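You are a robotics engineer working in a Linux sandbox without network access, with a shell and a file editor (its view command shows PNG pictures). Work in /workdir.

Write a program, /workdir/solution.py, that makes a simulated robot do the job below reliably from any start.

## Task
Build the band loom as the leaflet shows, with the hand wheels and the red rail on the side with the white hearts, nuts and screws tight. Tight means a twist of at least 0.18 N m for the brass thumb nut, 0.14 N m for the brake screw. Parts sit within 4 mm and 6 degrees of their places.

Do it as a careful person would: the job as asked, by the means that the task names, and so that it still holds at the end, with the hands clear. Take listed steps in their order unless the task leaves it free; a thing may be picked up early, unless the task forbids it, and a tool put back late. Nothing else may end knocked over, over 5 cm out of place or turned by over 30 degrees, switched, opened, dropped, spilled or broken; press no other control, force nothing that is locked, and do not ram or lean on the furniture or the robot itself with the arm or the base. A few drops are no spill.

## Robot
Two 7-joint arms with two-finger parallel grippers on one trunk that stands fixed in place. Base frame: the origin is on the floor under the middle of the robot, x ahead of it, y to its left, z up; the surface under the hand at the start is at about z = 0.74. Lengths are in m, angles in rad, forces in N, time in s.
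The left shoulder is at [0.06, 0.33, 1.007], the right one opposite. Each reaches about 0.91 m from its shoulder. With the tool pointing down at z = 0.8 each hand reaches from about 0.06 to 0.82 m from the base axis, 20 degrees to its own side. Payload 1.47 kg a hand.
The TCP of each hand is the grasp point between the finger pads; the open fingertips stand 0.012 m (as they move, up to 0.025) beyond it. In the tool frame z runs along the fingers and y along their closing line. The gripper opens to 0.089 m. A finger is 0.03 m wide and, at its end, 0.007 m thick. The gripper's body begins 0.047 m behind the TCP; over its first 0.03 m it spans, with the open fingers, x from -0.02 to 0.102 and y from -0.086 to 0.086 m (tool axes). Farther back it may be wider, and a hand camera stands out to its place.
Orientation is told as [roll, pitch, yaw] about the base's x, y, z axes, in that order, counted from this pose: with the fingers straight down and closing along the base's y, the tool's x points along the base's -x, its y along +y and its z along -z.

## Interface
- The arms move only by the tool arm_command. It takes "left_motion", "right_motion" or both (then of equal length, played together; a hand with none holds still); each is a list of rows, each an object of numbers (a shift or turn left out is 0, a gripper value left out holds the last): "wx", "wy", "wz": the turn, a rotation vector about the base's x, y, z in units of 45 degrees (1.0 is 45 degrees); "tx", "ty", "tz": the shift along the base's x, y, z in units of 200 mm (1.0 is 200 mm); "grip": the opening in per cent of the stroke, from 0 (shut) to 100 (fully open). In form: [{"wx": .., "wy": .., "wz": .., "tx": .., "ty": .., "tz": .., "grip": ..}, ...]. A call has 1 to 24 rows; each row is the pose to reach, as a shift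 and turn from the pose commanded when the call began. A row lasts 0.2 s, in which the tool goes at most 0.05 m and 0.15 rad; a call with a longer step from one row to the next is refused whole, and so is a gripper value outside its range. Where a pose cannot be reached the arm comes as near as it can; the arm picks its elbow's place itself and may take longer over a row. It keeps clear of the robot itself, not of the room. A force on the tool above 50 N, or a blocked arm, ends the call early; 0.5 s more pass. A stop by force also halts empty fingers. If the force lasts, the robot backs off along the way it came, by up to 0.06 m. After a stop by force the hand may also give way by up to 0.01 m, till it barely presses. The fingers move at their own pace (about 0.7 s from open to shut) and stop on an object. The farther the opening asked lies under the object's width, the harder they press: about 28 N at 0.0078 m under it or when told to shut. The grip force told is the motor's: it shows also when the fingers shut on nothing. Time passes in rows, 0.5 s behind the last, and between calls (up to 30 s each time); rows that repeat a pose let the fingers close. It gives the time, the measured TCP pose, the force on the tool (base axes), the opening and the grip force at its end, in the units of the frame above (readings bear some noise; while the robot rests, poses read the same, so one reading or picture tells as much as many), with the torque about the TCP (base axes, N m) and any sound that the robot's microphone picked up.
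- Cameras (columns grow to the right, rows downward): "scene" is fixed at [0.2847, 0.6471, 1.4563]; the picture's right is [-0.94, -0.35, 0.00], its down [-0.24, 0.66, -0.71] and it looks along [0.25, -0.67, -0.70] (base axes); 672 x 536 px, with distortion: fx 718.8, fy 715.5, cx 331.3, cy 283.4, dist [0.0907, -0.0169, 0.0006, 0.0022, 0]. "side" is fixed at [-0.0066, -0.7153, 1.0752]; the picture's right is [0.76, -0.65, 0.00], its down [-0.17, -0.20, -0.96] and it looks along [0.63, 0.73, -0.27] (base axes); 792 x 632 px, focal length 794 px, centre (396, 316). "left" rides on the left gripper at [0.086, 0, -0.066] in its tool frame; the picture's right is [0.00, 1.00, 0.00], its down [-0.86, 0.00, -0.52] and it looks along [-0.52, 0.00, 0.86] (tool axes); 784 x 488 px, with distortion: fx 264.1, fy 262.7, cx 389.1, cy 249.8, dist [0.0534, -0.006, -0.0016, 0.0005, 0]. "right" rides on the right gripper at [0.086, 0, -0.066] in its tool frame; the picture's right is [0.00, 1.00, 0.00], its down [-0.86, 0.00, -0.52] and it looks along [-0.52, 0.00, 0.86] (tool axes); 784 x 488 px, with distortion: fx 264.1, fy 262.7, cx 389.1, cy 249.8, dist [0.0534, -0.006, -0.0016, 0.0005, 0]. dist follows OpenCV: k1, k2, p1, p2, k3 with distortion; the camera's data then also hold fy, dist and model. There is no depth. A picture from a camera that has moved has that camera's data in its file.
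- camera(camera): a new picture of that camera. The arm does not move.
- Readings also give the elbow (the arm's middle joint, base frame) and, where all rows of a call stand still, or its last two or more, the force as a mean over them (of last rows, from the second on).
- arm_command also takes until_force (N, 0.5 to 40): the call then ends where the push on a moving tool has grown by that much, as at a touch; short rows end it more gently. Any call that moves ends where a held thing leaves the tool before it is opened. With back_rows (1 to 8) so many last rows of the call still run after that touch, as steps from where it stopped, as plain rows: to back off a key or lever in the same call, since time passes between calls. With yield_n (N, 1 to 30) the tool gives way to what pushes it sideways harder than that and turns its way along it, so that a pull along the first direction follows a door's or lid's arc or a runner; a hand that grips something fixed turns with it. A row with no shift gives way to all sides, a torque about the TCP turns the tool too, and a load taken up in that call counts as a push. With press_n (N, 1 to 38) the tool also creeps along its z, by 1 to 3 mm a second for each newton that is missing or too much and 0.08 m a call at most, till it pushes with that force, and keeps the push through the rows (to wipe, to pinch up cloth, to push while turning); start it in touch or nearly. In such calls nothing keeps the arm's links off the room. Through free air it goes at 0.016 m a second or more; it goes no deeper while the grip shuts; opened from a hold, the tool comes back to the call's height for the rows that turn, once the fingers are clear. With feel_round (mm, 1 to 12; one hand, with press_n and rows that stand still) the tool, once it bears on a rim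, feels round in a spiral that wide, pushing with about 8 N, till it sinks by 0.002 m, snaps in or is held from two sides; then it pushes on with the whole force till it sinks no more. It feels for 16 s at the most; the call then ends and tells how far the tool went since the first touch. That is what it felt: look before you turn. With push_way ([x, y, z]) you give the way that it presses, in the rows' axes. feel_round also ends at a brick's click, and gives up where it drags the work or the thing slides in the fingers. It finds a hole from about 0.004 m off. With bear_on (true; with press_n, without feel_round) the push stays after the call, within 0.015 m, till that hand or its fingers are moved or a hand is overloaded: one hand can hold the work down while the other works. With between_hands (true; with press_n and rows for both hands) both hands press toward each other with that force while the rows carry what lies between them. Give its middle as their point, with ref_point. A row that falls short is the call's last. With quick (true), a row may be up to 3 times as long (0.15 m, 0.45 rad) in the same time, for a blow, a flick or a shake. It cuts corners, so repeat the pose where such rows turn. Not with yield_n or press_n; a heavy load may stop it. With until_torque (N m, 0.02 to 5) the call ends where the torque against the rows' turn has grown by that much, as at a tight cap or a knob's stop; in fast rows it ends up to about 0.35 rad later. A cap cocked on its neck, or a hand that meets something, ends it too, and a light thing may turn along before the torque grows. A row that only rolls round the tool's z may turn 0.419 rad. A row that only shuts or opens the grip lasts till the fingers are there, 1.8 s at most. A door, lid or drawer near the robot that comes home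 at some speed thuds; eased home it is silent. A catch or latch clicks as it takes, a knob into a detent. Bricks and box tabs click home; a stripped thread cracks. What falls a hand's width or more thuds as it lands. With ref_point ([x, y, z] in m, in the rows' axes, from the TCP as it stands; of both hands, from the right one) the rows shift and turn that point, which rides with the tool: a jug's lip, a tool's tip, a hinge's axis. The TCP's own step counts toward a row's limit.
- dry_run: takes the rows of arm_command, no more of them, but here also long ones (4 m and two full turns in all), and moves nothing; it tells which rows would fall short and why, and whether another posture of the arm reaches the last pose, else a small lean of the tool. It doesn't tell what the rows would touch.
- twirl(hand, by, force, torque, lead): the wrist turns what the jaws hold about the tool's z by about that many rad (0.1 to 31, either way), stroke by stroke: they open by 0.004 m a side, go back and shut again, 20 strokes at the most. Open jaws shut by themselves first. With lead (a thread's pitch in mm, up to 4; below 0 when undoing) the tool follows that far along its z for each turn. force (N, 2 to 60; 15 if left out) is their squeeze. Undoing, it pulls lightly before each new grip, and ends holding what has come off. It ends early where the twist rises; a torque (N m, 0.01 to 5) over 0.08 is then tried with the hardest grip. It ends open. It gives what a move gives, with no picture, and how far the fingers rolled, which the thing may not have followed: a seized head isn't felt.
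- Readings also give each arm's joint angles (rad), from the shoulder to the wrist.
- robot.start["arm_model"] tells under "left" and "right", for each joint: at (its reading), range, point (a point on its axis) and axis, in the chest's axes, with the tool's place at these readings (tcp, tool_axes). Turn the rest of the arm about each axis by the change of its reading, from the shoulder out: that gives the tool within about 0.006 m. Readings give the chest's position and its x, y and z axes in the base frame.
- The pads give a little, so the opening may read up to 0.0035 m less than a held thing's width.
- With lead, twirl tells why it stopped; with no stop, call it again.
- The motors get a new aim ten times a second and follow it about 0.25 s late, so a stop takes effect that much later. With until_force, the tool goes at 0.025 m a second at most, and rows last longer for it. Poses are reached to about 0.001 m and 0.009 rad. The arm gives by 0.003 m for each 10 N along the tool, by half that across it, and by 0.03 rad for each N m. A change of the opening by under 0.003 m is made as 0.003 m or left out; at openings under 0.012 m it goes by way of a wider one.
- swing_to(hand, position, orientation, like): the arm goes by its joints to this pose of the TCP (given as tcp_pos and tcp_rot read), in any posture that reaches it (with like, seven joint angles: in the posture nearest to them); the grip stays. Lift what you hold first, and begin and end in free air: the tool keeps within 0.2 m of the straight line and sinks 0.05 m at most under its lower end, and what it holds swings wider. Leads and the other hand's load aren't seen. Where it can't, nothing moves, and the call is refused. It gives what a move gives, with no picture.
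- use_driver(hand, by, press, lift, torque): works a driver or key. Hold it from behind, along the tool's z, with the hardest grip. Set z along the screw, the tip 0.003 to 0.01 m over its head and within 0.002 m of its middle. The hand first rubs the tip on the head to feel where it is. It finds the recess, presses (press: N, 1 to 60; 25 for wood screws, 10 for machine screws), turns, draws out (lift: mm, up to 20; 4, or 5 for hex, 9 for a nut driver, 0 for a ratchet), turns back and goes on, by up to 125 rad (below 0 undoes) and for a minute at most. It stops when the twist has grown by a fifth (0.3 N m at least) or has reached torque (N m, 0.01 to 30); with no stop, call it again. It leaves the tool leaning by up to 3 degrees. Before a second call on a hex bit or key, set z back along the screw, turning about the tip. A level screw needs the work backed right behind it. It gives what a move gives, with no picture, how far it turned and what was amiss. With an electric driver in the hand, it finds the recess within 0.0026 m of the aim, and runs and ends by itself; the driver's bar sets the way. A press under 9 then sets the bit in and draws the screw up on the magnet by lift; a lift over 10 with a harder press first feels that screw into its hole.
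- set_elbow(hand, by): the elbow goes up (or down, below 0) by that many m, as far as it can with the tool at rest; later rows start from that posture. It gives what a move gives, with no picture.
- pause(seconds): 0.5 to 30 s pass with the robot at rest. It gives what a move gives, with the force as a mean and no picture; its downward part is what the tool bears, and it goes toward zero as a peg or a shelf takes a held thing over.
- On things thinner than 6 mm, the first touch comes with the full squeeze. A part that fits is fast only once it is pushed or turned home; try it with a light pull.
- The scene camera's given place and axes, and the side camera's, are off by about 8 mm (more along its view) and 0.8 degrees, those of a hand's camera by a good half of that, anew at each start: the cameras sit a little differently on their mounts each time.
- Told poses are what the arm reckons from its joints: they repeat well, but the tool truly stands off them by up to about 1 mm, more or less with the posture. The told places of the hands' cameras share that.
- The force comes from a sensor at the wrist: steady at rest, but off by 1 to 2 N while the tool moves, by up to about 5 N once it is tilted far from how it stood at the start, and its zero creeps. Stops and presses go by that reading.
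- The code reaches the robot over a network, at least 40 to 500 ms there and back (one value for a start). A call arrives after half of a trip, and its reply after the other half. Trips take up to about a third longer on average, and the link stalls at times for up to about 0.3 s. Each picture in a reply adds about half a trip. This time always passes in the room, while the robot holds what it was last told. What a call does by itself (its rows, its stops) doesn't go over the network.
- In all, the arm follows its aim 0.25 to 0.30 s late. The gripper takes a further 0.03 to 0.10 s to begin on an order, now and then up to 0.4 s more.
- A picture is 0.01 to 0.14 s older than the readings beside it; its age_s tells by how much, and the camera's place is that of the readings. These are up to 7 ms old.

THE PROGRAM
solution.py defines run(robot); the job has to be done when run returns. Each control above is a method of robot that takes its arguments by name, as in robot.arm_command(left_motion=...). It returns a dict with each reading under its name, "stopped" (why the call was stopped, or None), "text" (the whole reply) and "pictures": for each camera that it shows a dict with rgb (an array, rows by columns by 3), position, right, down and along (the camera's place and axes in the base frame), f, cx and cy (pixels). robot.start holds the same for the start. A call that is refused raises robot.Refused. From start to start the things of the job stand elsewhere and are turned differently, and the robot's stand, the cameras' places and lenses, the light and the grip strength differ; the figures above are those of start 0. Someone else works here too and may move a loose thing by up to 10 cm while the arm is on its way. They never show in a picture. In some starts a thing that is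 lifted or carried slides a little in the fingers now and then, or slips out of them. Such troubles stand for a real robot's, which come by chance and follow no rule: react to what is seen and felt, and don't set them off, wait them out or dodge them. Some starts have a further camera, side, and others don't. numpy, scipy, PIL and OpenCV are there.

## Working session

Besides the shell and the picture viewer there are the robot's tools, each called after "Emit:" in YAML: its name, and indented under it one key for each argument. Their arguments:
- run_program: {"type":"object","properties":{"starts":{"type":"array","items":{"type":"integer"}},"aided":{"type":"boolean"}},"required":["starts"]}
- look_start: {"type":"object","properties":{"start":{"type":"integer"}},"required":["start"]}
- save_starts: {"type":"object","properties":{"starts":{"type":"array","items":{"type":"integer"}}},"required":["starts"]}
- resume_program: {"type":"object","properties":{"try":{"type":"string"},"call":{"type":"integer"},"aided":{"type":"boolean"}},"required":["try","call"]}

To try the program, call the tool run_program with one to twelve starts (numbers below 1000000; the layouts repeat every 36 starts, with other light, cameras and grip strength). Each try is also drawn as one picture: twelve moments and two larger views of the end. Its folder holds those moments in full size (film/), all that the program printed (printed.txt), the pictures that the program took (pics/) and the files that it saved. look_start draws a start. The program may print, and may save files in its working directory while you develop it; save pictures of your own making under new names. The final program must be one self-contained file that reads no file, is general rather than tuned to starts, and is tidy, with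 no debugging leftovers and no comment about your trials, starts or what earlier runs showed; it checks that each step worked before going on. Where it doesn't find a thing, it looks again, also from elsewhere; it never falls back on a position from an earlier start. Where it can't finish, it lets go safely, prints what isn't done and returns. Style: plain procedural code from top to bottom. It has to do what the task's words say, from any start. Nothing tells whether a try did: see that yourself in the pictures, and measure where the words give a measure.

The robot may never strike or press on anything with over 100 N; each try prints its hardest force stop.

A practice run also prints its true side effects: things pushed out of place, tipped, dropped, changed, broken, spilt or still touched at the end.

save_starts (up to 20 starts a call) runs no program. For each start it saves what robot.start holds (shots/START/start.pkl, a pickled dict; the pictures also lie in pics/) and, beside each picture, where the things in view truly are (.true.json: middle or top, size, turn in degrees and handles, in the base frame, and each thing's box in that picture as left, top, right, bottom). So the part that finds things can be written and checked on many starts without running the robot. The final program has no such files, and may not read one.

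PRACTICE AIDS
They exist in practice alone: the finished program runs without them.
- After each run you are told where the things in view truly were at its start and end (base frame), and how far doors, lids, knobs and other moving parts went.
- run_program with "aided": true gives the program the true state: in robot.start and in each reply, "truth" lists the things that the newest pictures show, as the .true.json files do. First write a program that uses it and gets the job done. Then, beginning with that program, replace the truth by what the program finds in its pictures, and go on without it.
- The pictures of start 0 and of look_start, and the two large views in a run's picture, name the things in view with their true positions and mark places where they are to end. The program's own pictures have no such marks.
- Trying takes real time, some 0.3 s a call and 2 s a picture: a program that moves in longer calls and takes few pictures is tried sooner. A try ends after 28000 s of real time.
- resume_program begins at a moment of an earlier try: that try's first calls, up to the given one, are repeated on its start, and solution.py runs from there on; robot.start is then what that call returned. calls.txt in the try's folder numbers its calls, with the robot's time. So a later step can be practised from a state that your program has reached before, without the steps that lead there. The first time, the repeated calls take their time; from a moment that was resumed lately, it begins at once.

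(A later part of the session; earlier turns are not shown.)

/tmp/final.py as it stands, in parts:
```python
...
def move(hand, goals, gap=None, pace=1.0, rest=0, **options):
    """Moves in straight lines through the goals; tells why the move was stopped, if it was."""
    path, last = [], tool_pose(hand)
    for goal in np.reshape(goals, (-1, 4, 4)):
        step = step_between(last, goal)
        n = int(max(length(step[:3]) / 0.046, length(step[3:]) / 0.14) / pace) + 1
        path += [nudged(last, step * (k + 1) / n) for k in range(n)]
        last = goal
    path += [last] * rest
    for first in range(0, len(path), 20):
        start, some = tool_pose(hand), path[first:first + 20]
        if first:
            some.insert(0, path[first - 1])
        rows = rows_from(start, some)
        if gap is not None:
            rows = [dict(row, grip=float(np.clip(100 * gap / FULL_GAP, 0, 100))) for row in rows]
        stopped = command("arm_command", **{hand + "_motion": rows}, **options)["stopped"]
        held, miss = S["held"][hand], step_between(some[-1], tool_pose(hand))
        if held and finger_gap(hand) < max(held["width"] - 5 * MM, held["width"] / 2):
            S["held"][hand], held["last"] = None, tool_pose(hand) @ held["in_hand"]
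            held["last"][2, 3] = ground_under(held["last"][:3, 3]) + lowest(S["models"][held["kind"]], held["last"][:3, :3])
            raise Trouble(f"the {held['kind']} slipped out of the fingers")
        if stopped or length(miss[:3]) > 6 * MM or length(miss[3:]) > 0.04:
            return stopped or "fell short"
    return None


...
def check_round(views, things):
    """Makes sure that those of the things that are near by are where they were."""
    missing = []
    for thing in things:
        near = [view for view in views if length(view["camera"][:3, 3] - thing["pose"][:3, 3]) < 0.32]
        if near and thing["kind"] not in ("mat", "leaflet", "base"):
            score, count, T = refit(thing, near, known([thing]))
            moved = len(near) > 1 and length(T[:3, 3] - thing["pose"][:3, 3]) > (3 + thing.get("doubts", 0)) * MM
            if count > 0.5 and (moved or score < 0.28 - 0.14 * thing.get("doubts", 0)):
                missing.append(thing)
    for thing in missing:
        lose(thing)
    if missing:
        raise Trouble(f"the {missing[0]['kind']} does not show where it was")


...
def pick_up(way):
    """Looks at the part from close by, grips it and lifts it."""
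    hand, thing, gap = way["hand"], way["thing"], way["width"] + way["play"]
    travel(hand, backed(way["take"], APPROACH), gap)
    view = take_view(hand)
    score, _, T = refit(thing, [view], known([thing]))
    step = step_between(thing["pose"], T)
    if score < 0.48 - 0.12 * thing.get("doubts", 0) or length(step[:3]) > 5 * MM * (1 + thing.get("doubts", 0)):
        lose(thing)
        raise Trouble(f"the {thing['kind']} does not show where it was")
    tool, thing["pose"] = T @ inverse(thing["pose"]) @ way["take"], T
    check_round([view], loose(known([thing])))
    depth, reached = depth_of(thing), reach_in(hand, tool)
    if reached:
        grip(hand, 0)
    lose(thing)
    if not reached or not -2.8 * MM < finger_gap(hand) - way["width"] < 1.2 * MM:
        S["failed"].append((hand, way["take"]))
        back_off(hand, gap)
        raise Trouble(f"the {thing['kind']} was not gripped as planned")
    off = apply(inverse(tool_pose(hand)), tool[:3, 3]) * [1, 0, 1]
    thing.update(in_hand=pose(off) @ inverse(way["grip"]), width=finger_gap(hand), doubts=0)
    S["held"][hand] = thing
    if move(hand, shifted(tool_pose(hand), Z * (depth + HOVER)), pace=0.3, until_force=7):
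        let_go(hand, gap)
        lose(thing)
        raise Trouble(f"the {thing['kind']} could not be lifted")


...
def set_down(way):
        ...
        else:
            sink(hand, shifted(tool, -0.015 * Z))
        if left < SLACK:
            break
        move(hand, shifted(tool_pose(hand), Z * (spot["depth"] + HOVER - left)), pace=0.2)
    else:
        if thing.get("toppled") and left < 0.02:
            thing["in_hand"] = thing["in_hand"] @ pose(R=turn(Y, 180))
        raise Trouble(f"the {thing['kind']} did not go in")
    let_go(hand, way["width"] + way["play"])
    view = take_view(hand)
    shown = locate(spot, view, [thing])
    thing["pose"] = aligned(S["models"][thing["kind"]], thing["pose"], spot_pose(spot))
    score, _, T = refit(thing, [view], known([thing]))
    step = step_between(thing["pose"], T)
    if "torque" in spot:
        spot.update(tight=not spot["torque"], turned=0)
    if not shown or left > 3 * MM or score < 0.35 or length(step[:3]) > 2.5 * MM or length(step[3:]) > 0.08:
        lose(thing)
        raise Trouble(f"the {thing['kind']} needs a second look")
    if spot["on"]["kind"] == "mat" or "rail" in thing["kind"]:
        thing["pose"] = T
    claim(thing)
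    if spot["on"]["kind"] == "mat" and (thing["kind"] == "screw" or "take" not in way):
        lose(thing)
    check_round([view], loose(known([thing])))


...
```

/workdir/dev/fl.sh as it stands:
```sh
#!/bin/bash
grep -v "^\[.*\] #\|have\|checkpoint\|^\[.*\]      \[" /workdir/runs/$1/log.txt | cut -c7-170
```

Emit:
run_program:
  starts: [221,223,239,241,243,244,247,248,249,250,251]
  aided: true

```text
start 221: the program ran to its end; ended at 1721 s after 509 calls; force stops 0; side effects: none; picture: runs/025_start221/film.png
truly, at the start (base frame, m): notched post middle [0.857, 0.454, 0.774], turned -164.0 degrees; notched post middle [0.72, 0.444, 0.782], turned 81.0 degrees; notched post middle [0.802, 0.331, 0.782], turned 38.0 degrees; notched post middle [0.776, 0.377, 0.782], turned -147.0 degrees; grooved post middle [0.709, 0.526, 0.782], turned -2.0 degrees; wooden washer middle [0.529, 0.392, 0.752], turned 151.0 degrees; grooved post middle [0.703, 0.382, 0.782], turned 127.0 degrees; wooden washer middle [0.631, 0.47, 0.752], turned -40.0 degrees; warp beam middle [0.662, -0.095, 0.77], turned -90.0 degrees; cloth beam middle [0.662, -0.165, 0.77], turned -90.0 degrees; brake rail middle [0.515, 0.185, 0.757], turned 85.0 degrees; plain rail middle [0.809, -0.148, 0.757], turned -81.0 degrees; rigid heddle middle [0.71, -0.255, 0.796], turned -90.0 degrees; brass thumb nut middle [0.452, 0.181, 0.75], turned -21.0 degrees; brass thumb nut middle [0.517, 0.494, 0.755], turned 29.0 degrees; brake screw middle [0.565, -0.223, 0.761], turned -176.0 degrees
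truly, at the end (base frame, m): notched post middle [0.592, 0.24, 0.79], turned 90.0 degrees; notched post middle [0.591, 0.02, 0.79], turned -90.0 degrees; notched post middle [0.728, 0.019, 0.79], turned 90.0 degrees; notched post middle [0.728, 0.239, 0.79], turned 90.0 degrees; grooved post middle [0.719, 0.13, 0.79], turned -90.0 degrees; wooden washer middle [0.592, 0.129, 0.84], turned 52.0 degrees; grooved post middle [0.601, 0.13, 0.79], turned 90.0 degrees; wooden washer middle [0.728, 0.129, 0.84], turned -145.0 degrees; warp beam middle [0.652, 0.239, 0.81], turned -90.0 degrees; cloth beam middle [0.652, 0.02, 0.81], turned -90.0 degrees; brake rail middle [0.592, 0.129, 0.827], turned 90.0 degrees; plain rail middle [0.728, 0.129, 0.827], turned 90.0 degrees; rigid heddle middle [0.66, 0.13, 0.817], turned 90.0 degrees; brass thumb nut middle [0.592, 0.13, 0.851], turned -161.0 degrees; brass thumb nut middle [0.728, 0.13, 0.851], turned -38.0 degrees; brake screw middle [0.592, 0.019, 0.832], turned 40.0 degrees
The loom is built.

start 223: the program ran to its end; ended at 1828 s after 570 calls; force stops 0; side effects: none; picture: runs/025_start223/film.png
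truly, at the start (base frame, m): notched post middle [0.747, 0.152, 0.774], turned -100.0 degrees; notched post middle [0.541, 0.429, 0.782], turned 74.0 degrees; notched post middle [0.785, 0.384, 0.749], turned -94.0 degrees; notched post middle [0.714, 0.322, 0.782], turned -141.0 degrees; grooved post middle [0.608, 0.384, 0.782], turned -100.0 degrees; wooden washer middle [0.361, 0.164, 0.752], turned 122.0 degrees; grooved post middle [0.788, 0.423, 0.774], turned -90.0 degrees; wooden washer middle [0.573, 0.337, 0.752], turned -109.0 degrees; warp beam middle [0.562, -0.195, 0.77], turned -90.0 degrees; cloth beam middle [0.562, -0.265, 0.77], turned -90.0 degrees; brake rail middle [0.442, 0.024, 0.757], turned 93.0 degrees; plain rail middle [0.688, -0.066, 0.757], turned -85.0 degrees; rigid heddle middle [0.61, -0.355, 0.796], turned -90.0 degrees; brass thumb nut middle [0.559, 0.231, 0.755], turned 46.0 degrees; brass thumb nut middle [0.617, 0.444, 0.755], turned -79.0 degrees; brake screw middle [0.406, -0.374, 0.761], turned 88.0 degrees
truly, at the end (base frame, m): notched post middle [0.628, 0.142, 0.79], turned -90.0 degrees; notched post middle [0.628, -0.079, 0.79], turned 90.0 degrees; notched post middle [0.491, 0.141, 0.79], turned -90.0 degrees; notched post middle [0.492, -0.079, 0.79], turned 90.0 degrees; grooved post middle [0.618, 0.032, 0.79], turned -90.0 degrees; wooden washer middle [0.628, 0.032, 0.84], turned 153.0 degrees; grooved post middle [0.501, 0.032, 0.79], turned 90.0 degrees; wooden washer middle [0.492, 0.032, 0.84], turned 163.0 degrees; warp beam middle [0.551, 0.141, 0.81], turned -90.0 degrees; cloth beam middle [0.553, -0.079, 0.81], turned -89.0 degrees; brake rail middle [0.492, 0.032, 0.827], turned 90.0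 degrees; plain rail middle [0.627, 0.031, 0.827], turned -90.0 degrees; rigid heddle middle [0.56, 0.032, 0.817], turned -90.0 degrees; brass thumb nut middle [0.492, 0.031, 0.851], turned -58.0 degrees; brass thumb nut middle [0.628, 0.032, 0.851], turned -131.0 degrees; brake screw middle [0.491, 0.142, 0.832], turned -47.0 degrees
The loom is built.

start 239: the program ran to its end; ended at 1728 s after 486 calls; force stops 0; side effects: none; picture: runs/025_start239/film.png
truly, at the start (base frame, m): notched post middle [0.813, 0.304, 0.774], turned 49.0 degrees; notched post middle [0.665, 0.347, 0.782], turned 64.0 degrees; notched post middle [0.697, 0.227, 0.782], turned -57.0 degrees; notched post middle [0.634, 0.23, 0.782], turned -165.0 degrees; grooved post middle [0.598, 0.415, 0.782], turned -77.0 degrees; wooden washer middle [0.527, 0.395, 0.752], turned -61.0 degrees; grooved post middle [0.736, 0.37, 0.782], turned 47.0 degrees; wooden washer middle [0.638, 0.298, 0.752], turned 69.0 degrees; warp beam middle [0.612, -0.195, 0.77], turned -90.0 degrees; cloth beam middle [0.612, -0.265, 0.77], turned -90.0 degrees; brake rail middle [0.465, 0.03, 0.757], turned -90.0 degrees; plain rail middle [0.742, 0.03, 0.757], turned -90.0 degrees; rigid heddle middle [0.66, -0.355, 0.796], turned -90.0 degrees; brass thumb nut middle [0.587, 0.271, 0.755], turned -69.0 degrees; brass thumb nut middle [0.533, 0.257, 0.755], turned 18.0 degrees; brake screw middle [0.729, -0.322, 0.761], turned 13.0 degrees
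truly, at the end (base frame, m): notched post middle [0.542, 0.141, 0.79], turned 90.0 degrees; notched post middle [0.679, -0.079, 0.79], turned 90.0 degrees; notched post middle [0.678, 0.141, 0.79], turned -90.0 degrees; notched post middle [0.543, -0.079, 0.79], turned 90.0 degrees; grooved post middle [0.669, 0.031, 0.79], turned -90.0 degrees; wooden washer middle [0.542, 0.031, 0.84], turned -164.0 degrees; grooved post middle [0.551, 0.031, 0.79], turned 90.0 degrees; wooden washer middle [0.678, 0.031, 0.84], turned -20.0 degrees; warp beam middle [0.603, 0.141, 0.81], turned -90.0 degrees; cloth beam middle [0.604, -0.079, 0.81], turned -90.0 degrees; brake rail middle [0.542, 0.031, 0.827], turned -90.0 degrees; plain rail middle [0.678, 0.031, 0.827], turned 90.0 degrees; rigid heddle middle [0.61, 0.031, 0.817], turned -90.0 degrees; brass thumb nut middle [0.542, 0.031, 0.851], turned -115.0 degrees; brass thumb nut middle [0.678, 0.031, 0.851], turned -10.0 degrees; brake screw middle [0.543, -0.079, 0.832], turned -85.0 degrees
The loom is built.

start 241: the program ran to its end; ended at 1688 s after 488 calls; force stops 0; side effects: none; picture: runs/025_start241/film.png
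truly, at the start (base frame, m): notched post middle [0.769, 0.233, 0.749], turned -78.0 degrees; notched post middle [0.608, 0.256, 0.782], turned 61.0 degrees; notched post middle [0.686, 0.149, 0.782], turned 152.0 degrees; notched post middle [0.719, 0.339, 0.782], turned 165.0 degrees; grooved post middle [0.529, 0.338, 0.782], turned -53.0 degrees; wooden washer middle [0.392, 0.294, 0.752], turned -34.0 degrees; grooved post middle [0.676, 0.228, 0.782], turned -6.0 degrees; wooden washer middle [0.537, 0.288, 0.752], turned -104.0 degrees; warp beam middle [0.562, -0.245, 0.77], turned -90.0 degrees; cloth beam middle [0.562, -0.315, 0.77], turned -90.0 degrees; brake rail middle [0.415, -0.02, 0.757], turned -90.0 degrees; plain rail middle [0.692, -0.02, 0.757], turned -90.0 degrees; rigid heddle middle [0.61, -0.405, 0.796], turned -90.0 degrees; brass thumb nut middle [0.398, 0.183, 0.755], turned 171.0 degrees; brass thumb nut middle [0.371, 0.092, 0.755], turned 54.0 degrees; brake screw middle [0.494, -0.37, 0.761], turned 109.0 degrees
truly, at the end (base frame, m): notched post middle [0.493, 0.091, 0.79], turned -91.0 degrees; notched post middle [0.627, -0.131, 0.79], turned 89.0 degrees; notched post middle [0.49, -0.129, 0.79], turned 89.0 degrees; notched post middle [0.629, 0.089, 0.79], turned 89.0 degrees; grooved post middle [0.619, -0.021, 0.79], turned -91.0 degrees; wooden washer middle [0.492, -0.02, 0.84], turned -125.0 degrees; grooved post middle [0.501, -0.019, 0.79], turned 89.0 degrees; wooden washer middle [0.628, -0.021, 0.84], turned 163.0 degrees; warp beam middle [0.553, 0.09, 0.81], turned -91.0 degrees; cloth beam middle [0.551, -0.129, 0.81], turned -91.0 degrees; brake rail middle [0.492, -0.019, 0.827], turned -91.0 degrees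; plain rail middle [0.627, -0.021, 0.827], turned -90.0 degrees; rigid heddle middle [0.56, -0.021, 0.817], turned -91.0 degrees; brass thumb nut middle [0.628, -0.021, 0.851], turned 124.0 degrees; brass thumb nut middle [0.492, -0.019, 0.851], turned 11.0 degrees; brake screw middle [0.49, -0.129, 0.832], turned 82.0 degrees
The loom is built.

start 243: the program ran to its end; ended at 1642 s after 443 calls; force stops 0; side effects: none; picture: runs/025_start243/film.png
truly, at the start (base frame, m): notched post middle [0.726, 0.404, 0.774], turned -10.0 degrees; notched post middle [0.49, 0.37, 0.782], turned -97.0 degrees; notched post middle [0.663, 0.298, 0.774], turned 148.0 degrees; notched post middle [0.513, 0.323, 0.782], turned -98.0 degrees; grooved post middle [0.481, 0.454, 0.782], turned -82.0 degrees; wooden washer middle [0.274, 0.21, 0.752], turned -85.0 degrees; grooved post middle [0.56, 0.461, 0.782], turned 62.0 degrees; wooden washer middle [0.42, 0.464, 0.752], turned 66.0 degrees; warp beam middle [0.462, -0.145, 0.77], turned -90.0 degrees; cloth beam middle [0.462, -0.215, 0.77], turned -90.0 degrees; brake rail middle [0.331, 0.061, 0.757], turned -87.0 degrees; plain rail middle [0.592, 0.08, 0.757], turned -90.0 degrees; rigid heddle middle [0.51, -0.305, 0.796], turned -90.0 degrees; brass thumb nut middle [0.266, 0.415, 0.755], turned 78.0 degrees; brass thumb nut middle [0.278, 0.321, 0.755], turned -167.0 degrees; brake screw middle [0.334, -0.261, 0.761], turned 156.0 degrees
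truly, at the end (base frame, m): notched post middle [0.527, -0.03, 0.79], turned -90.0 degrees; notched post middle [0.528, 0.19, 0.79], turned -90.0 degrees; notched post middle [0.391, -0.03, 0.79], turned 90.0 degrees; notched post middle [0.392, 0.19, 0.79], turned -90.0 degrees; grooved post middle [0.519, 0.08, 0.79], turned -90.0 degrees; wooden washer middle [0.528, 0.079, 0.84], turned -70.0 degrees; grooved post middle [0.401, 0.08, 0.79], turned 90.0 degrees; wooden washer middle [0.392, 0.079, 0.84], turned -39.0 degrees; warp beam middle [0.452, 0.19, 0.81], turned -90.0 degrees; cloth beam middle [0.453, -0.03, 0.81], turned -90.0 degrees; brake rail middle [0.392, 0.081, 0.827], turned -90.0 degrees; plain rail middle [0.527, 0.08, 0.827], turned -90.0 degrees; rigid heddle middle [0.46, 0.079, 0.817], turned -90.0 degrees; brass thumb nut middle [0.392, 0.08, 0.851], turned 31.0 degrees; brass thumb nut middle [0.528, 0.079, 0.851], turned 150.0 degrees; brake screw middle [0.392, 0.191, 0.832], turned -99.0 degrees
The loom is built.

start 244: the program ran to its end; ended at 1884 s after 630 calls; force stops 0; side effects: none; picture: runs/025_start244/film.png
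truly, at the start (base frame, m): notched post middle [0.602, 0.154, 0.782], turned -180.0 degrees; notched post middle [0.548, 0.348, 0.782], turned -100.0 degrees; notched post middle [0.735, 0.112, 0.774], turned -108.0 degrees; notched post middle [0.677, 0.37, 0.782], turned -109.0 degrees; grooved post middle [0.622, 0.351, 0.782], turned 169.0 degrees; wooden washer middle [0.411, 0.144, 0.752], turned 28.0 degrees; grooved post middle [0.771, 0.311, 0.774], turned -174.0 degrees; wooden washer middle [0.519, 0.252, 0.752], turned -132.0 degrees; warp beam middle [0.562, -0.245, 0.77], turned -90.0 degrees; cloth beam middle [0.562, -0.315, 0.77], turned -90.0 degrees; brake rail middle [0.431, -0.101, 0.757], turned 86.0 degrees; plain rail middle [0.692, -0.02, 0.757], turned -90.0 degrees; rigid heddle middle [0.61, -0.405, 0.796], turned -90.0 degrees; brass thumb nut middle [0.381, 0.302, 0.755], turned -79.0 degrees; brass thumb nut middle [0.376, 0.075, 0.755], turned 65.0 degrees; brake screw middle [0.528, -0.381, 0.761], turned 35.0 degrees
truly, at the end (base frame, m): notched post middle [0.493, 0.09, 0.79], turned -90.0 degrees; notched post middle [0.493, -0.13, 0.79], turned -90.0 degrees; notched post middle [0.63, -0.129, 0.79], turned -90.0 degrees; notched post middle [0.629, 0.091, 0.79], turned -90.0 degrees; grooved post middle [0.502, -0.02, 0.79], turned 90.0 degrees; wooden washer middle [0.493, -0.02, 0.84], turned -56.0 degrees; grooved post middle [0.621, -0.019, 0.79], turned -90.0 degrees; wooden washer middle [0.63, -0.02, 0.84], turned 133.0 degrees; warp beam middle [0.552, 0.091, 0.81], turned -89.0 degrees; cloth beam middle [0.554, -0.129, 0.81], turned -90.0 degrees; brake rail middle [0.493, -0.02, 0.827], turned 90.0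 degrees; plain rail middle [0.629, -0.019, 0.827], turned -90.0 degrees; rigid heddle middle [0.562, -0.019, 0.817], turned -90.0 degrees; brass thumb nut middle [0.629, -0.019, 0.851], turned -121.0 degrees; brass thumb nut middle [0.493, -0.02, 0.851], turned 51.0 degrees; brake screw middle [0.493, -0.13, 0.832], turned -58.0 degrees
The loom is built.

start 247: the program ran to its end; ended at 1969 s after 662 calls; force stops 0; side effects: none; picture: runs/025_start247/film.png
truly, at the start (base frame, m): notched post middle [0.59, 0.145, 0.782], turned -86.0 degrees; notched post middle [0.59, 0.22, 0.782], turned -97.0 degrees; notched post middle [0.767, 0.222, 0.774], turned 157.0 degrees; notched post middle [0.674, 0.173, 0.782], turned -133.0 degrees; grooved post middle [0.528, 0.218, 0.782], turned -86.0 degrees; wooden washer middle [0.454, 0.35, 0.752], turned -98.0 degrees; grooved post middle [0.72, 0.316, 0.782], turned 65.0 degrees; wooden washer middle [0.535, 0.269, 0.752], turned 78.0 degrees; warp beam middle [0.562, -0.295, 0.77], turned -90.0 degrees; cloth beam middle [0.562, -0.365, 0.77], turned -90.0 degrees; brake rail middle [0.415, -0.07, 0.757], turned -90.0 degrees; plain rail middle [0.692, -0.014, 0.757], turned -96.0 degrees; rigid heddle middle [0.61, -0.455, 0.796], turned -90.0 degrees; brass thumb nut middle [0.374, 0.228, 0.755], turned -168.0 degrees; brass thumb nut middle [0.375, 0.01, 0.755], turned 164.0 degrees; brake screw middle [0.688, -0.406, 0.761], turned -145.0 degrees
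truly, at the end (base frame, m): notched post middle [0.627, -0.18, 0.79], turned -90.0 degrees; notched post middle [0.491, -0.18, 0.79], turned -90.0 degrees; notched post middle [0.491, 0.04, 0.79], turned 90.0 degrees; notched post middle [0.627, 0.04, 0.79], turned -90.0 degrees; grooved post middle [0.618, -0.07, 0.79], turned -90.0 degrees; wooden washer middle [0.627, -0.069, 0.84], turned -88.0 degrees; grooved post middle [0.5, -0.07, 0.79], turned 90.0 degrees; wooden washer middle [0.49, -0.07, 0.84], turned -19.0 degrees; warp beam middle [0.551, 0.041, 0.81], turned -90.0 degrees; cloth beam middle [0.551, -0.18, 0.81], turned -90.0 degrees; brake rail middle [0.491, -0.069, 0.827], turned -90.0 degrees; plain rail middle [0.627, -0.069, 0.827], turned -90.0 degrees; rigid heddle middle [0.559, -0.07, 0.817], turned -90.0 degrees; brass thumb nut middle [0.627, -0.07, 0.851], turned 150.0 degrees; brass thumb nut middle [0.491, -0.07, 0.851], turned 158.0 degrees; brake screw middle [0.491, 0.041, 0.832], turned 74.0 degrees
The loom is built.

start 248: the program ran to its end; ended at 1698 s after 513 calls; force stops 0; side effects: none; picture: runs/025_start248/film.png
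truly, at the start (base frame, m): notched post middle [0.841, 0.427, 0.774], turned 77.0 degrees; notched post middle [0.523, 0.367, 0.782], turned 9.0 degrees; notched post middle [0.582, 0.259, 0.782], turned 5.0 degrees; notched post middle [0.769, 0.117, 0.749], turned 77.0 degrees; grooved post middle [0.607, 0.422, 0.782], turned 66.0 degrees; wooden washer middle [0.468, 0.419, 0.752], turned 60.0 degrees; grooved post middle [0.762, 0.288, 0.774], turned 166.0 degrees; wooden washer middle [0.629, 0.327, 0.752], turned 64.0 degrees; warp beam middle [0.562, -0.195, 0.77], turned -90.0 degrees; cloth beam middle [0.562, -0.265, 0.77], turned -90.0 degrees; brake rail middle [0.415, 0.03, 0.757], turned -90.0 degrees; plain rail middle [0.692, 0.03, 0.757], turned -90.0 degrees; rigid heddle middle [0.61, -0.355, 0.796], turned -90.0 degrees; brass thumb nut middle [0.404, 0.3, 0.755], turned -5.0 degrees; brass thumb nut middle [0.47, 0.324, 0.755], turned -81.0 degrees; brake screw middle [0.689, -0.357, 0.761], turned 57.0 degrees
truly, at the end (base frame, m): notched post middle [0.492, 0.14, 0.79], turned -90.0 degrees; notched post middle [0.493, -0.08, 0.79], turned -90.0 degrees; notched post middle [0.629, -0.08, 0.79], turned 90.0 degrees; notched post middle [0.628, 0.14, 0.79], turned 90.0 degrees; grooved post middle [0.62, 0.03, 0.79], turned -90.0 degrees; wooden washer middle [0.493, 0.03, 0.84], turned -56.0 degrees; grooved post middle [0.501, 0.03, 0.79], turned 90.0 degrees; wooden washer middle [0.628, 0.03, 0.84], turned -17.0 degrees; warp beam middle [0.553, 0.139, 0.81], turned -90.0 degrees; cloth beam middle [0.553, -0.08, 0.81], turned -90.0 degrees; brake rail middle [0.492, 0.03, 0.827], turned -90.0 degrees; plain rail middle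 [0.629, 0.03, 0.827], turned -90.0 degrees; rigid heddle middle [0.561, 0.03, 0.817], turned -90.0 degrees; brass thumb nut middle [0.492, 0.03, 0.851], turned -44.0 degrees; brass thumb nut middle [0.628, 0.03, 0.851], turned -115.0 degrees; brake screw middle [0.492, 0.14, 0.832], turned 90.0 degrees
The loom is built.

start 249: the program ran to its end; ended at 1676 s after 505 calls; force stops 0; side effects: none; picture: runs/025_start249/film.png
truly, at the start (base frame, m): notched post middle [0.581, 0.248, 0.782], turned 166.0 degrees; notched post middle [0.583, 0.3, 0.782], turned 88.0 degrees; notched post middle [0.708, 0.148, 0.774], turned -76.0 degrees; notched post middle [0.658, 0.265, 0.782], turned 29.0 degrees; grooved post middle [0.494, 0.407, 0.782], turned 53.0 degrees; wooden washer middle [0.306, 0.138, 0.75], turned 89.0 degrees; grooved post middle [0.712, 0.352, 0.758], turned -86.0 degrees; wooden washer middle [0.509, 0.304, 0.752], turned 138.0 degrees; warp beam middle [0.512, -0.195, 0.77], turned -90.0 degrees; cloth beam middle [0.512, -0.265, 0.77], turned -90.0 degrees; brake rail middle [0.385, 0.088, 0.757], turned 87.0 degrees; plain rail middle [0.642, 0.03, 0.757], turned -90.0 degrees; rigid heddle middle [0.56, -0.355, 0.796], turned -90.0 degrees; brass thumb nut middle [0.351, 0.272, 0.755], turned 65.0 degrees; brass thumb nut middle [0.357, 0.387, 0.755], turned -23.0 degrees; brake screw middle [0.577, -0.319, 0.761], turned 27.0 degrees
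truly, at the end (base frame, m): notched post middle [0.577, 0.141, 0.79], turned 90.0 degrees; notched post middle [0.441, 0.14, 0.79], turned 90.0 degrees; notched post middle [0.442, -0.08, 0.79], turned -90.0 degrees; notched post middle [0.578, -0.079, 0.79], turned -90.0 degrees; grooved post middle [0.569, 0.03, 0.79], turned -90.0 degrees; wooden washer middle [0.442, 0.03, 0.84], turned 0.0 degrees; grooved post middle [0.451, 0.03, 0.79], turned 90.0 degrees; wooden washer middle [0.577, 0.031, 0.84], turned 49.0 degrees; warp beam middle [0.501, 0.14, 0.81], turned -90.0 degrees; cloth beam middle [0.502, -0.079, 0.81], turned -90.0 degrees; brake rail middle [0.442, 0.03, 0.827], turned 90.0 degrees; plain rail middle [0.578, 0.031, 0.827], turned -90.0 degrees; rigid heddle middle [0.51, 0.03, 0.817], turned -90.0 degrees; brass thumb nut middle [0.442, 0.03, 0.851], turned -18.0 degrees; brass thumb nut middle [0.578, 0.031, 0.851], turned -77.0 degrees; brake screw middle [0.442, 0.14, 0.832], turned 63.0 degrees
The loom is built.

start 250: the program ran to its end; ended at 1819 s after 474 calls; force stops 0; side effects: none; picture: runs/025_start250/film.png
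truly, at the start (base frame, m): notched post middle [0.664, 0.271, 0.782], turned 15.0 degrees; notched post middle [0.605, 0.322, 0.782], turned -130.0 degrees; notched post middle [0.766, 0.264, 0.774], turned 76.0 degrees; notched post middle [0.778, 0.187, 0.774], turned 115.0 degrees; grooved post middle [0.512, 0.318, 0.782], turned 39.0 degrees; wooden washer middle [0.389, 0.222, 0.752], turned 120.0 degrees; grooved post middle [0.71, 0.326, 0.782], turned -140.0 degrees; wooden washer middle [0.578, 0.195, 0.752], turned 21.0 degrees; warp beam middle [0.562, -0.295, 0.77], turned -90.0 degrees; cloth beam middle [0.562, -0.365, 0.77], turned -90.0 degrees; brake rail middle [0.415, -0.07, 0.757], turned -90.0 degrees; plain rail middle [0.692, -0.07, 0.757], turned -90.0 degrees; rigid heddle middle [0.61, -0.455, 0.796], turned -90.0 degrees; brass thumb nut middle [0.388, 0.11, 0.755], turned -64.0 degrees; brass thumb nut middle [0.45, 0.273, 0.755], turned 23.0 degrees; brake screw middle [0.471, -0.487, 0.761], turned 19.0 degrees
truly, at the end (base frame, m): notched post middle [0.492, -0.179, 0.79], turned -90.0 degrees; notched post middle [0.629, 0.041, 0.79], turned -90.0 degrees; notched post middle [0.627, -0.179, 0.79], turned 90.0 degrees; notched post middle [0.493, 0.041, 0.79], turned 90.0 degrees; grooved post middle [0.501, -0.069, 0.79], turned 90.0 degrees; wooden washer middle [0.629, -0.069, 0.84], turned 150.0 degrees; grooved post middle [0.619, -0.069, 0.79], turned -90.0 degrees; wooden washer middle [0.492, -0.069, 0.84], turned -54.0 degrees; warp beam middle [0.554, 0.041, 0.81], turned -90.0 degrees; cloth beam middle [0.552, -0.179, 0.81], turned -90.0 degrees; brake rail middle [0.493, -0.069, 0.827], turned -90.0 degrees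; plain rail middle [0.628, -0.07, 0.827], turned -90.0 degrees; rigid heddle middle [0.561, -0.069, 0.817], turned -90.0 degrees; brass thumb nut middle [0.628, -0.069, 0.851], turned -108.0 degrees; brass thumb nut middle [0.492, -0.069, 0.851], turned -25.0 degrees; brake screw middle [0.492, -0.179, 0.832], turned -53.0 degrees
The loom is built.

start 251: the program ran to its end; ended at 1645 s after 465 calls; force stops 0; side effects: none; picture: runs/025_start251/film.png
truly, at the start (base frame, m): notched post middle [0.767, 0.285, 0.774], turned 135.0 degrees; notched post middle [0.564, 0.287, 0.782], turned 176.0 degrees; notched post middle [0.649, 0.13, 0.782], turned 39.0 degrees; notched post middle [0.721, 0.234, 0.774], turned -140.0 degrees; grooved post middle [0.482, 0.321, 0.782], turned 29.0 degrees; wooden washer middle [0.326, 0.057, 0.752], turned -143.0 degrees; grooved post middle [0.713, 0.305, 0.774], turned 97.0 degrees; wooden washer middle [0.524, 0.246, 0.752], turned 46.0 degrees; warp beam middle [0.512, -0.245, 0.77], turned -90.0 degrees; cloth beam middle [0.512, -0.315, 0.77], turned -90.0 degrees; brake rail middle [0.365, -0.02, 0.757], turned -90.0 degrees; plain rail middle [0.644, -0.073, 0.757], turned 99.0 degrees; rigid heddle middle [0.56, -0.405, 0.796], turned -90.0 degrees; brass thumb nut middle [0.538, 0.403, 0.755], turned 56.0 degrees; brass thumb nut middle [0.443, 0.389, 0.755], turned 87.0 degrees; brake screw middle [0.448, -0.445, 0.761], turned -137.0 degrees
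truly, at the end (base frame, m): notched post middle [0.443, 0.09, 0.79], turned 90.0 degrees; notched post middle [0.577, -0.131, 0.79], turned 90.0 degrees; notched post middle [0.442, -0.13, 0.79], turned 90.0 degrees; notched post middle [0.579, 0.089, 0.79], turned -90.0 degrees; grooved post middle [0.569, -0.021, 0.79], turned -91.0 degrees; wooden washer middle [0.579, -0.021, 0.84], turned 171.0 degrees; grooved post middle [0.451, -0.02, 0.79], turned 90.0 degrees; wooden washer middle [0.443, -0.019, 0.84], turned -29.0 degrees; warp beam middle [0.503, 0.09, 0.81], turned -90.0 degrees; cloth beam middle [0.502, -0.13, 0.81], turned -91.0 degrees; brake rail middle [0.442, -0.02, 0.827], turned -90.0 degrees; plain rail middle [0.577, -0.021, 0.827], turned 90.0 degrees; rigid heddle middle [0.51, -0.021, 0.817], turned -90.0 degrees; brass thumb nut middle [0.442, -0.02, 0.851], turned -20.0 degrees; brass thumb nut middle [0.578, -0.021, 0.851], turned 30.0 degrees; brake screw middle [0.442, -0.13, 0.832], turned -58.0 degrees
The loom is built.
```

```bash
cd /workdir; for r in runs/025_*; do echo "== ${r#runs/}: $(grep TROUBLE $r/log.txt | sed 's/.*TROUBLE //; s/^the //; s/ does not show where it was/?/; s/ slipped out of the fingers/ SLIP/; s/ did not go in/ NOGO/; s/ needs a second look/ 2nd/; s/ was not gripped as planned/ NOGRIP/' | cut -c1-40 | tr '\n' ';') $(grep -c '\] left ' $r/log.txt) $(grep checkpoint $r/log.txt | tail -1 | sed 's/.*heddle//')"; done; awk 'length>125' /tmp/final.py | wc -l; awk 'length>120' /tmp/final.py | wc -l; wc -l /tmp/final.py
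```

```text
== 025_start221: screw 2nd;screw?;screw NOGRIP;screw 2nd; 27  276MB cpu 182
== 025_start223: no way to grip the notched post was foun;no way to grip the notched post was foun;red rail SLIP; 53  281MB cpu 207
== 025_start239:  29  283MB cpu 196
== 025_start241: blue rail SLIP;nut SLIP;screw NOGRIP; 24  272MB cpu 193
== 025_start243: screw 2nd;screw?; 28  273MB cpu 182
== 025_start244: notched post NOGO;grooved post SLIP;washer?; 85  276MB cpu 213
== 025_start247: heddle?;blue rail NOGO;screw 2nd;screw 2nd; 98  282MB cpu 192
== 025_start248: notched post?;notched post SLIP;red rail SLIP;nut SLIP; 21  277MB cpu 210
== 025_start249: blue rail NOGRIP;screw?;screw 2nd; 25  274MB cpu 200
== 025_start250: screw?; 31  275MB cpu 191
== 025_start251: screw?; 29  284MB cpu 168
10
32
1979 /tmp/final.py
```

View /workdir/runs/025_start247/film.png

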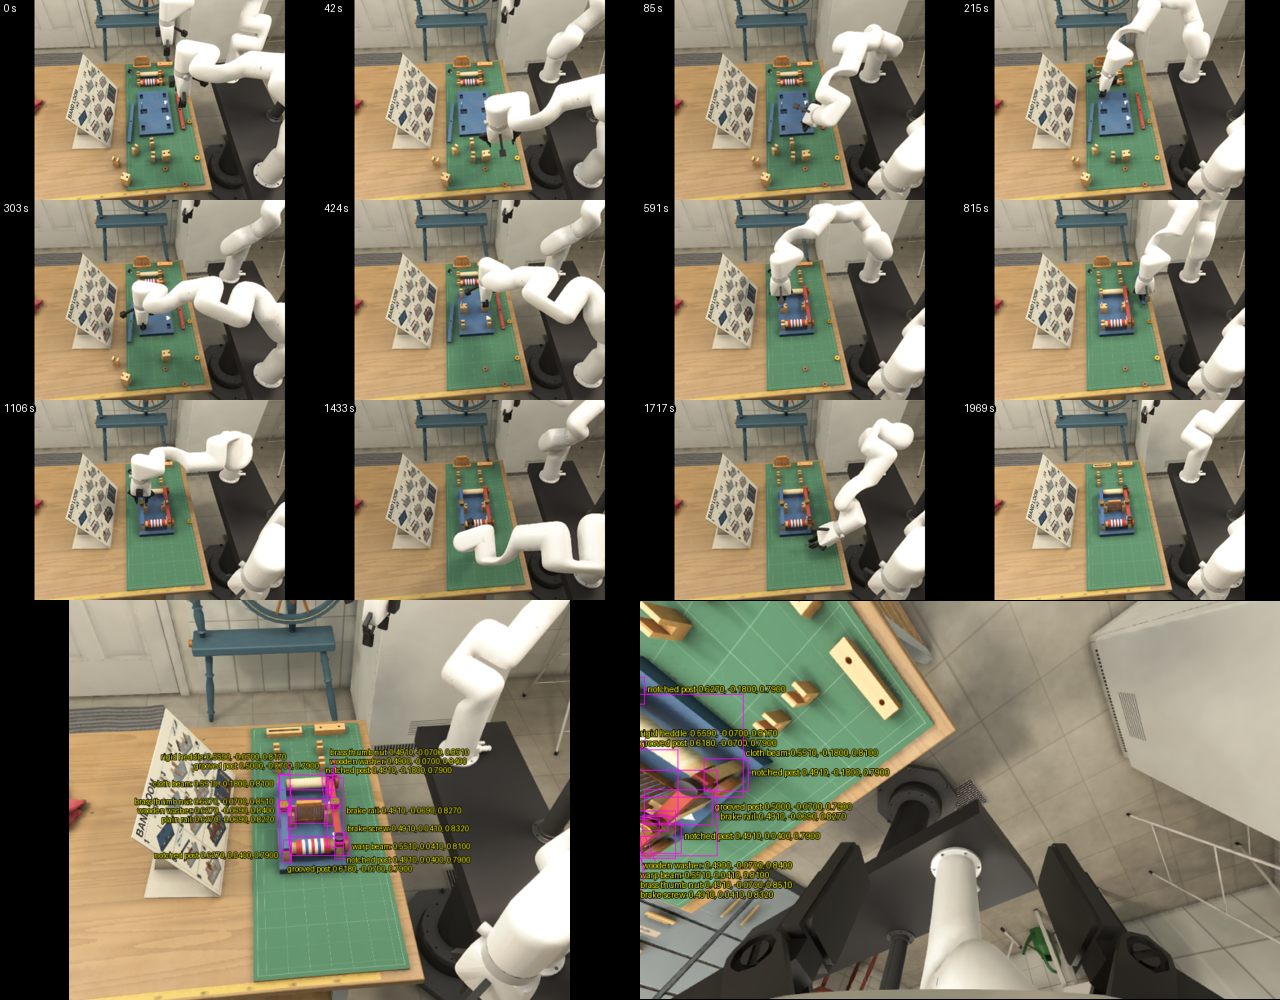

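```bash
cd /workdir && show(){ bash dev/fl.sh $1 | grep -v "round\|loom \|ref " | awk '/\] left /{n++; if(n>3) next} !/\] left /{n=0} {print}' | grep -B$3 -A$4 "$2" | cut -c1-150; echo; }; show 025_start244 "did not go in" 12 10; show 025_start247 "did not go in" 12 12; for r in 249 221 241; do grep -B7 "not gripped" runs/025_start$r/log.txt | grep -v round | sed 's/q357=\[[^]]*\]//' | cut -c7-170; grep -A14 "not gripped" runs/025_start$r/log.txt | grep "found again" | cut -c7-170; echo; done
```

```text
 156] left -0.1 aim, at [ 0.   0.   0.  -0.2] push [-0.1 -0.1]
 159] placed 0.83 [-0.2 -0.  -0.  -0.  -0.  -0.4]
 159] PLAN notched post left 1.5 final
 163] pick notched post 0.8 [-0.5 -0.2 -0.   0.1  0.2 -2.8] [602.1, 152.9, 782.2] yaw 0.2 tilt 0.0
 175] in hand 0.47 [-0.8 -0.6  0.   0.3] 0.41 [  0.5  -0.6  -0.3 102.9] 
 180] left 24.5 aim, at [ 0.   0.   0.8 -0.3] push [ 2.4 -0. ]
 184] left 24.7 aim, at [1.4 0.2 0.8 0.5] push [1.  0.3]
 186] left 24.7 aim, at [ 1.6 -0.2  1.2 -0.6] push [-2.5  0.1]
 279] in hand 0.50 [2.4 0.2 0.  0.3] 0.47 [ 1.4  0.2 -4.9 20.4] 
 285] left 25.3 aim, at [ 0.   0.  -0.3  0.1] push [ 0.3 -4.9]
 287] left 25.3 aim, at [ 0.4 -0.4  0.1  0.5] push [-1.7 -2.4]
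 290] left 25.7 aim, at [-0.2 -0.6  0.5 -0.9] push [-1.1 -1.1]
 381] TROUBLE the notched post did not go in
 395] in hand 0.51 [ 0.6 -0.1 -0.  -0.1] 0.35 [  0.7  -0.1  -3.6 -11.2] 
 406] in hand 0.47 [2.4 1.3 0.1 0.4] 0.44 [  0.9   1.4 -15.7 -21.7] 
 413] placed 0.83 [ 0.2 -0.9 -0.   0.   0.  -5.4]
 427] found again notched post [601.3, 203.6, 782.0] yaw -0.2 tilt 0.0 0.72 True loose
 427] PLAN notched post left 1.5 final
 432] pick notched post 0.8 [ -0.2  -0.2  -0.    0.4  -0.1 -14.2] [548.6, 346.7, 782.2] yaw 80.0 tilt 0.0
 444] in hand 0.58 [0.1 0.6 0.1 0.1] 0.35 [ 0.8  0.8 -0.4 20.4] 
 455] left 0.2 aim, at [ 0.   0.   0.3 -0.1] push [-0.   0.2]
 458] placed 0.79 [-0.4  0.1 -0.   0.1 -0.1  0.9]
 458] PLAN notched post left 1.5 final

 552] left 0.1 aim, at [ 0.   0.  -0.4  0.2] push [-0.1 -0.1]
 555] placed 0.85 [ 0.1  0.7 -0.  -0.2 -0.  -4.1]
 555] PLAN blue rail right 2.4 final
 569] pick blue rail 0.62 [ 0.3 -0.   0.  -0.   0.  -0.9] [692.6, -14.1, 757.2] yaw 84.2 tilt 0.0
 578] in hand 0.48 [ 1.5  0.   0.  -0.2] 0.28 [  0.4  -0.   -3.  -60.1] 
 585] left 36.1 aim, at [ 0.   0.  -0.2  0. ] push [ 0.1 -0.1]
 588] left 36.0 aim, at [ 0.6  0.   0.6 -0.2] push [ 0.1 -0. ]
 591] left 36.1 aim, at [-0.8 -0.  -0.7  0. ] push [0.1 0.3]
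 687] in hand 0.47 [-0.  -0.2  0.  -0.2] 0.41 [ -0.2  -0.2   0.4 -13.2] 
 694] left 35.8 aim, at [0.  0.  0.2 0.1] push [-0.1  0.1]
 697] left 35.5 aim, at [-0.6  0.  -0.7 -0.1] push [-0.3  0.1]
 700] left 35.6 aim, at [ 0.6 -0.4  0.4 -0.3] push [-0.3 -0.1]
 796] TROUBLE the blue rail did not go in
 809] in hand 0.17 [ 0.   0.3  0.  -0.1] 0.06 [-0.1  0.4 -5.7  5.7] 
 815] in hand 0.52 [ 0.  -0.4  0.  -0.1] 0.31 [-0.1 -0.4  0.3 -7.3] 
 822] placed 0.57 [ 0.8  0.  -0.  -0.   0.   1. ]
 834] found again blue rail [390.0, -229.9, 757.1] yaw 90.1 tilt 7.0 0.68 False loose
 834] PLAN blue rail right 2.0 final
 842] pick blue rail 0.9 [ 0.4 -0.2 -0.5 -2.9 -0.6 -0.1] [390.3, -230.1, 756.6] yaw 90.1 tilt 7.0
 854] in hand 0.68 [ 0.6 -0.4  0.  -0.1] 0.49 [ 0.4 -0.4  1.  -7.7] 
 869] left -1.3 aim, at [ 0.   0.  -0.5  0.4] push [-0.1 -0.3]
 872] placed 0.73 [ 0.2  0.8  0.  -0.3  0.  -2. ]
 872] PLAN washer left 1.9 final
 881] pick washer 0.83 [ 0.2 -0.5  0.  -0.1  0.   0. ] [455.1, 349.7, 752.0] yaw 1.0 tilt 0.0
 892] in hand 0.65 [ 1.   1.  -0.   0.2] 0.44 [ 0.1  1.2  0.5 18.6] 

 521] #240 arm_c l n=4  p=[641.8, -14.3, 837.7] r=[0, 0, 90] F=[0.9, 0.1, -0.1] gap=32.4  
 521] #241 picture 54 left
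 521] pick blue rail 0.94 [-0.6  0.   0.   0.3 -0.  -1.1] [641.6, 30.0, 757.1] yaw 90.0 tilt 0.0
 523] #242 arm_c l n=2  p=[640.6, -15.1, 824.3] r=[0, 0, 90] F=[0.6, 0.6, -0.3] gap=32.4  
 526] #243 arm_c l n=5 {'until_force': 4} p=[642.2, -14.2, 790.7] r=[0, 0, 90] F=[0.7, 0.2, 0.1] gap=32.4  stopped in row 5 (left hand): touch
 526] #244 arm_c l n=1  p=[641.2, -14.5, 790.7] r=[0, 0, 90] F=[0.9, 0.2, 0.0] gap=32.4  
 528] #245 arm_c l n=4  p=[642.0, -14.5, 846.2] r=[0, 0, 90] F=[1.2, 0.1, 0.1] gap=32.4  
 528] TROUBLE the blue rail was not gripped as planned
 541] found again blue rail [621.9, -43.4, 757.1] yaw 89.8 tilt 0.0 0.77 False loose

1359] #414 picture 91 left
1359] pick screw 0.52 [ 0.5 -0.  -0.  -0.   0.  -6.3] [564.4, -221.3, 760.9] yaw 16.1 tilt 90.0
1360] #415 arm_c l n=2  p=[570.1, -200.9, 828.3] r=[0, 15, 106] F=[-1.0, -0.3, 0.6] gap=26.0  
1363] #416 arm_c l n=5 {'until_force': 4} p=[572.6, -210.3, 790.3] r=[0, 15, 107] F=[-0.8, 0.1, 0.9] gap=26.0  
1364] #417 arm_c l n=1  p=[572.6, -210.3, 790.5] r=[0, 15, 107] F=[-0.8, 0.3, 0.9] gap=0.0  
1366] #418 arm_c l n=1  p=[572.6, -210.3, 790.5] r=[0, 15, 107] F=[-0.9, 0.1, 0.9] gap=26.0  
1367] #419 arm_c l n=4  p=[568.9, -196.8, 843.8] r=[0, 15, 107] F=[-0.9, 0.0, 1.0] gap=26.0  
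1367] TROUBLE the screw was not gripped as planned
1389] found again screw [650.8, -211.6, 760.8] yaw 121.8 tilt 90.0 0.6 False loose

1344] #399 picture 83 right
1344] pick screw 0.75 [  2.    0.8  -0.    0.    0.  -11.4] [496.1, -368.5, 761.6] yaw -63.0 tilt 90.0
1346] #400 arm_c r n=2  p=[476.2, -363.7, 821.5] r=[-15, 0, 118] F=[1.0, 0.0, 0.3] gap=20.0  
1349] #401 arm_c r n=5 {'until_force': 4} p=[484.7, -360.1, 784.0] r=[-15, 0, 117] F=[1.2, -0.3, 0.4] gap=20.0  
1350] #402 arm_c r n=1  p=[485.6, -359.7, 786.0] r=[-15, 0, 117] F=[1.2, 0.5, 4.5] gap=0.0  
1352] #403 arm_c r n=1  p=[485.2, -359.7, 785.9] r=[-15, 0, 117] F=[1.2, 0.0, 0.3] gap=20.0  
1353] #404 arm_c r n=4  p=[471.4, -366.6, 837.4] r=[-15, 0, 117] F=[1.1, 0.0, 0.5] gap=20.0  
1353] TROUBLE the screw was not gripped as planned
1363] found again screw [537.0, -348.8, 761.1] yaw -64.3 tilt 90.0 0.57 False loose
```

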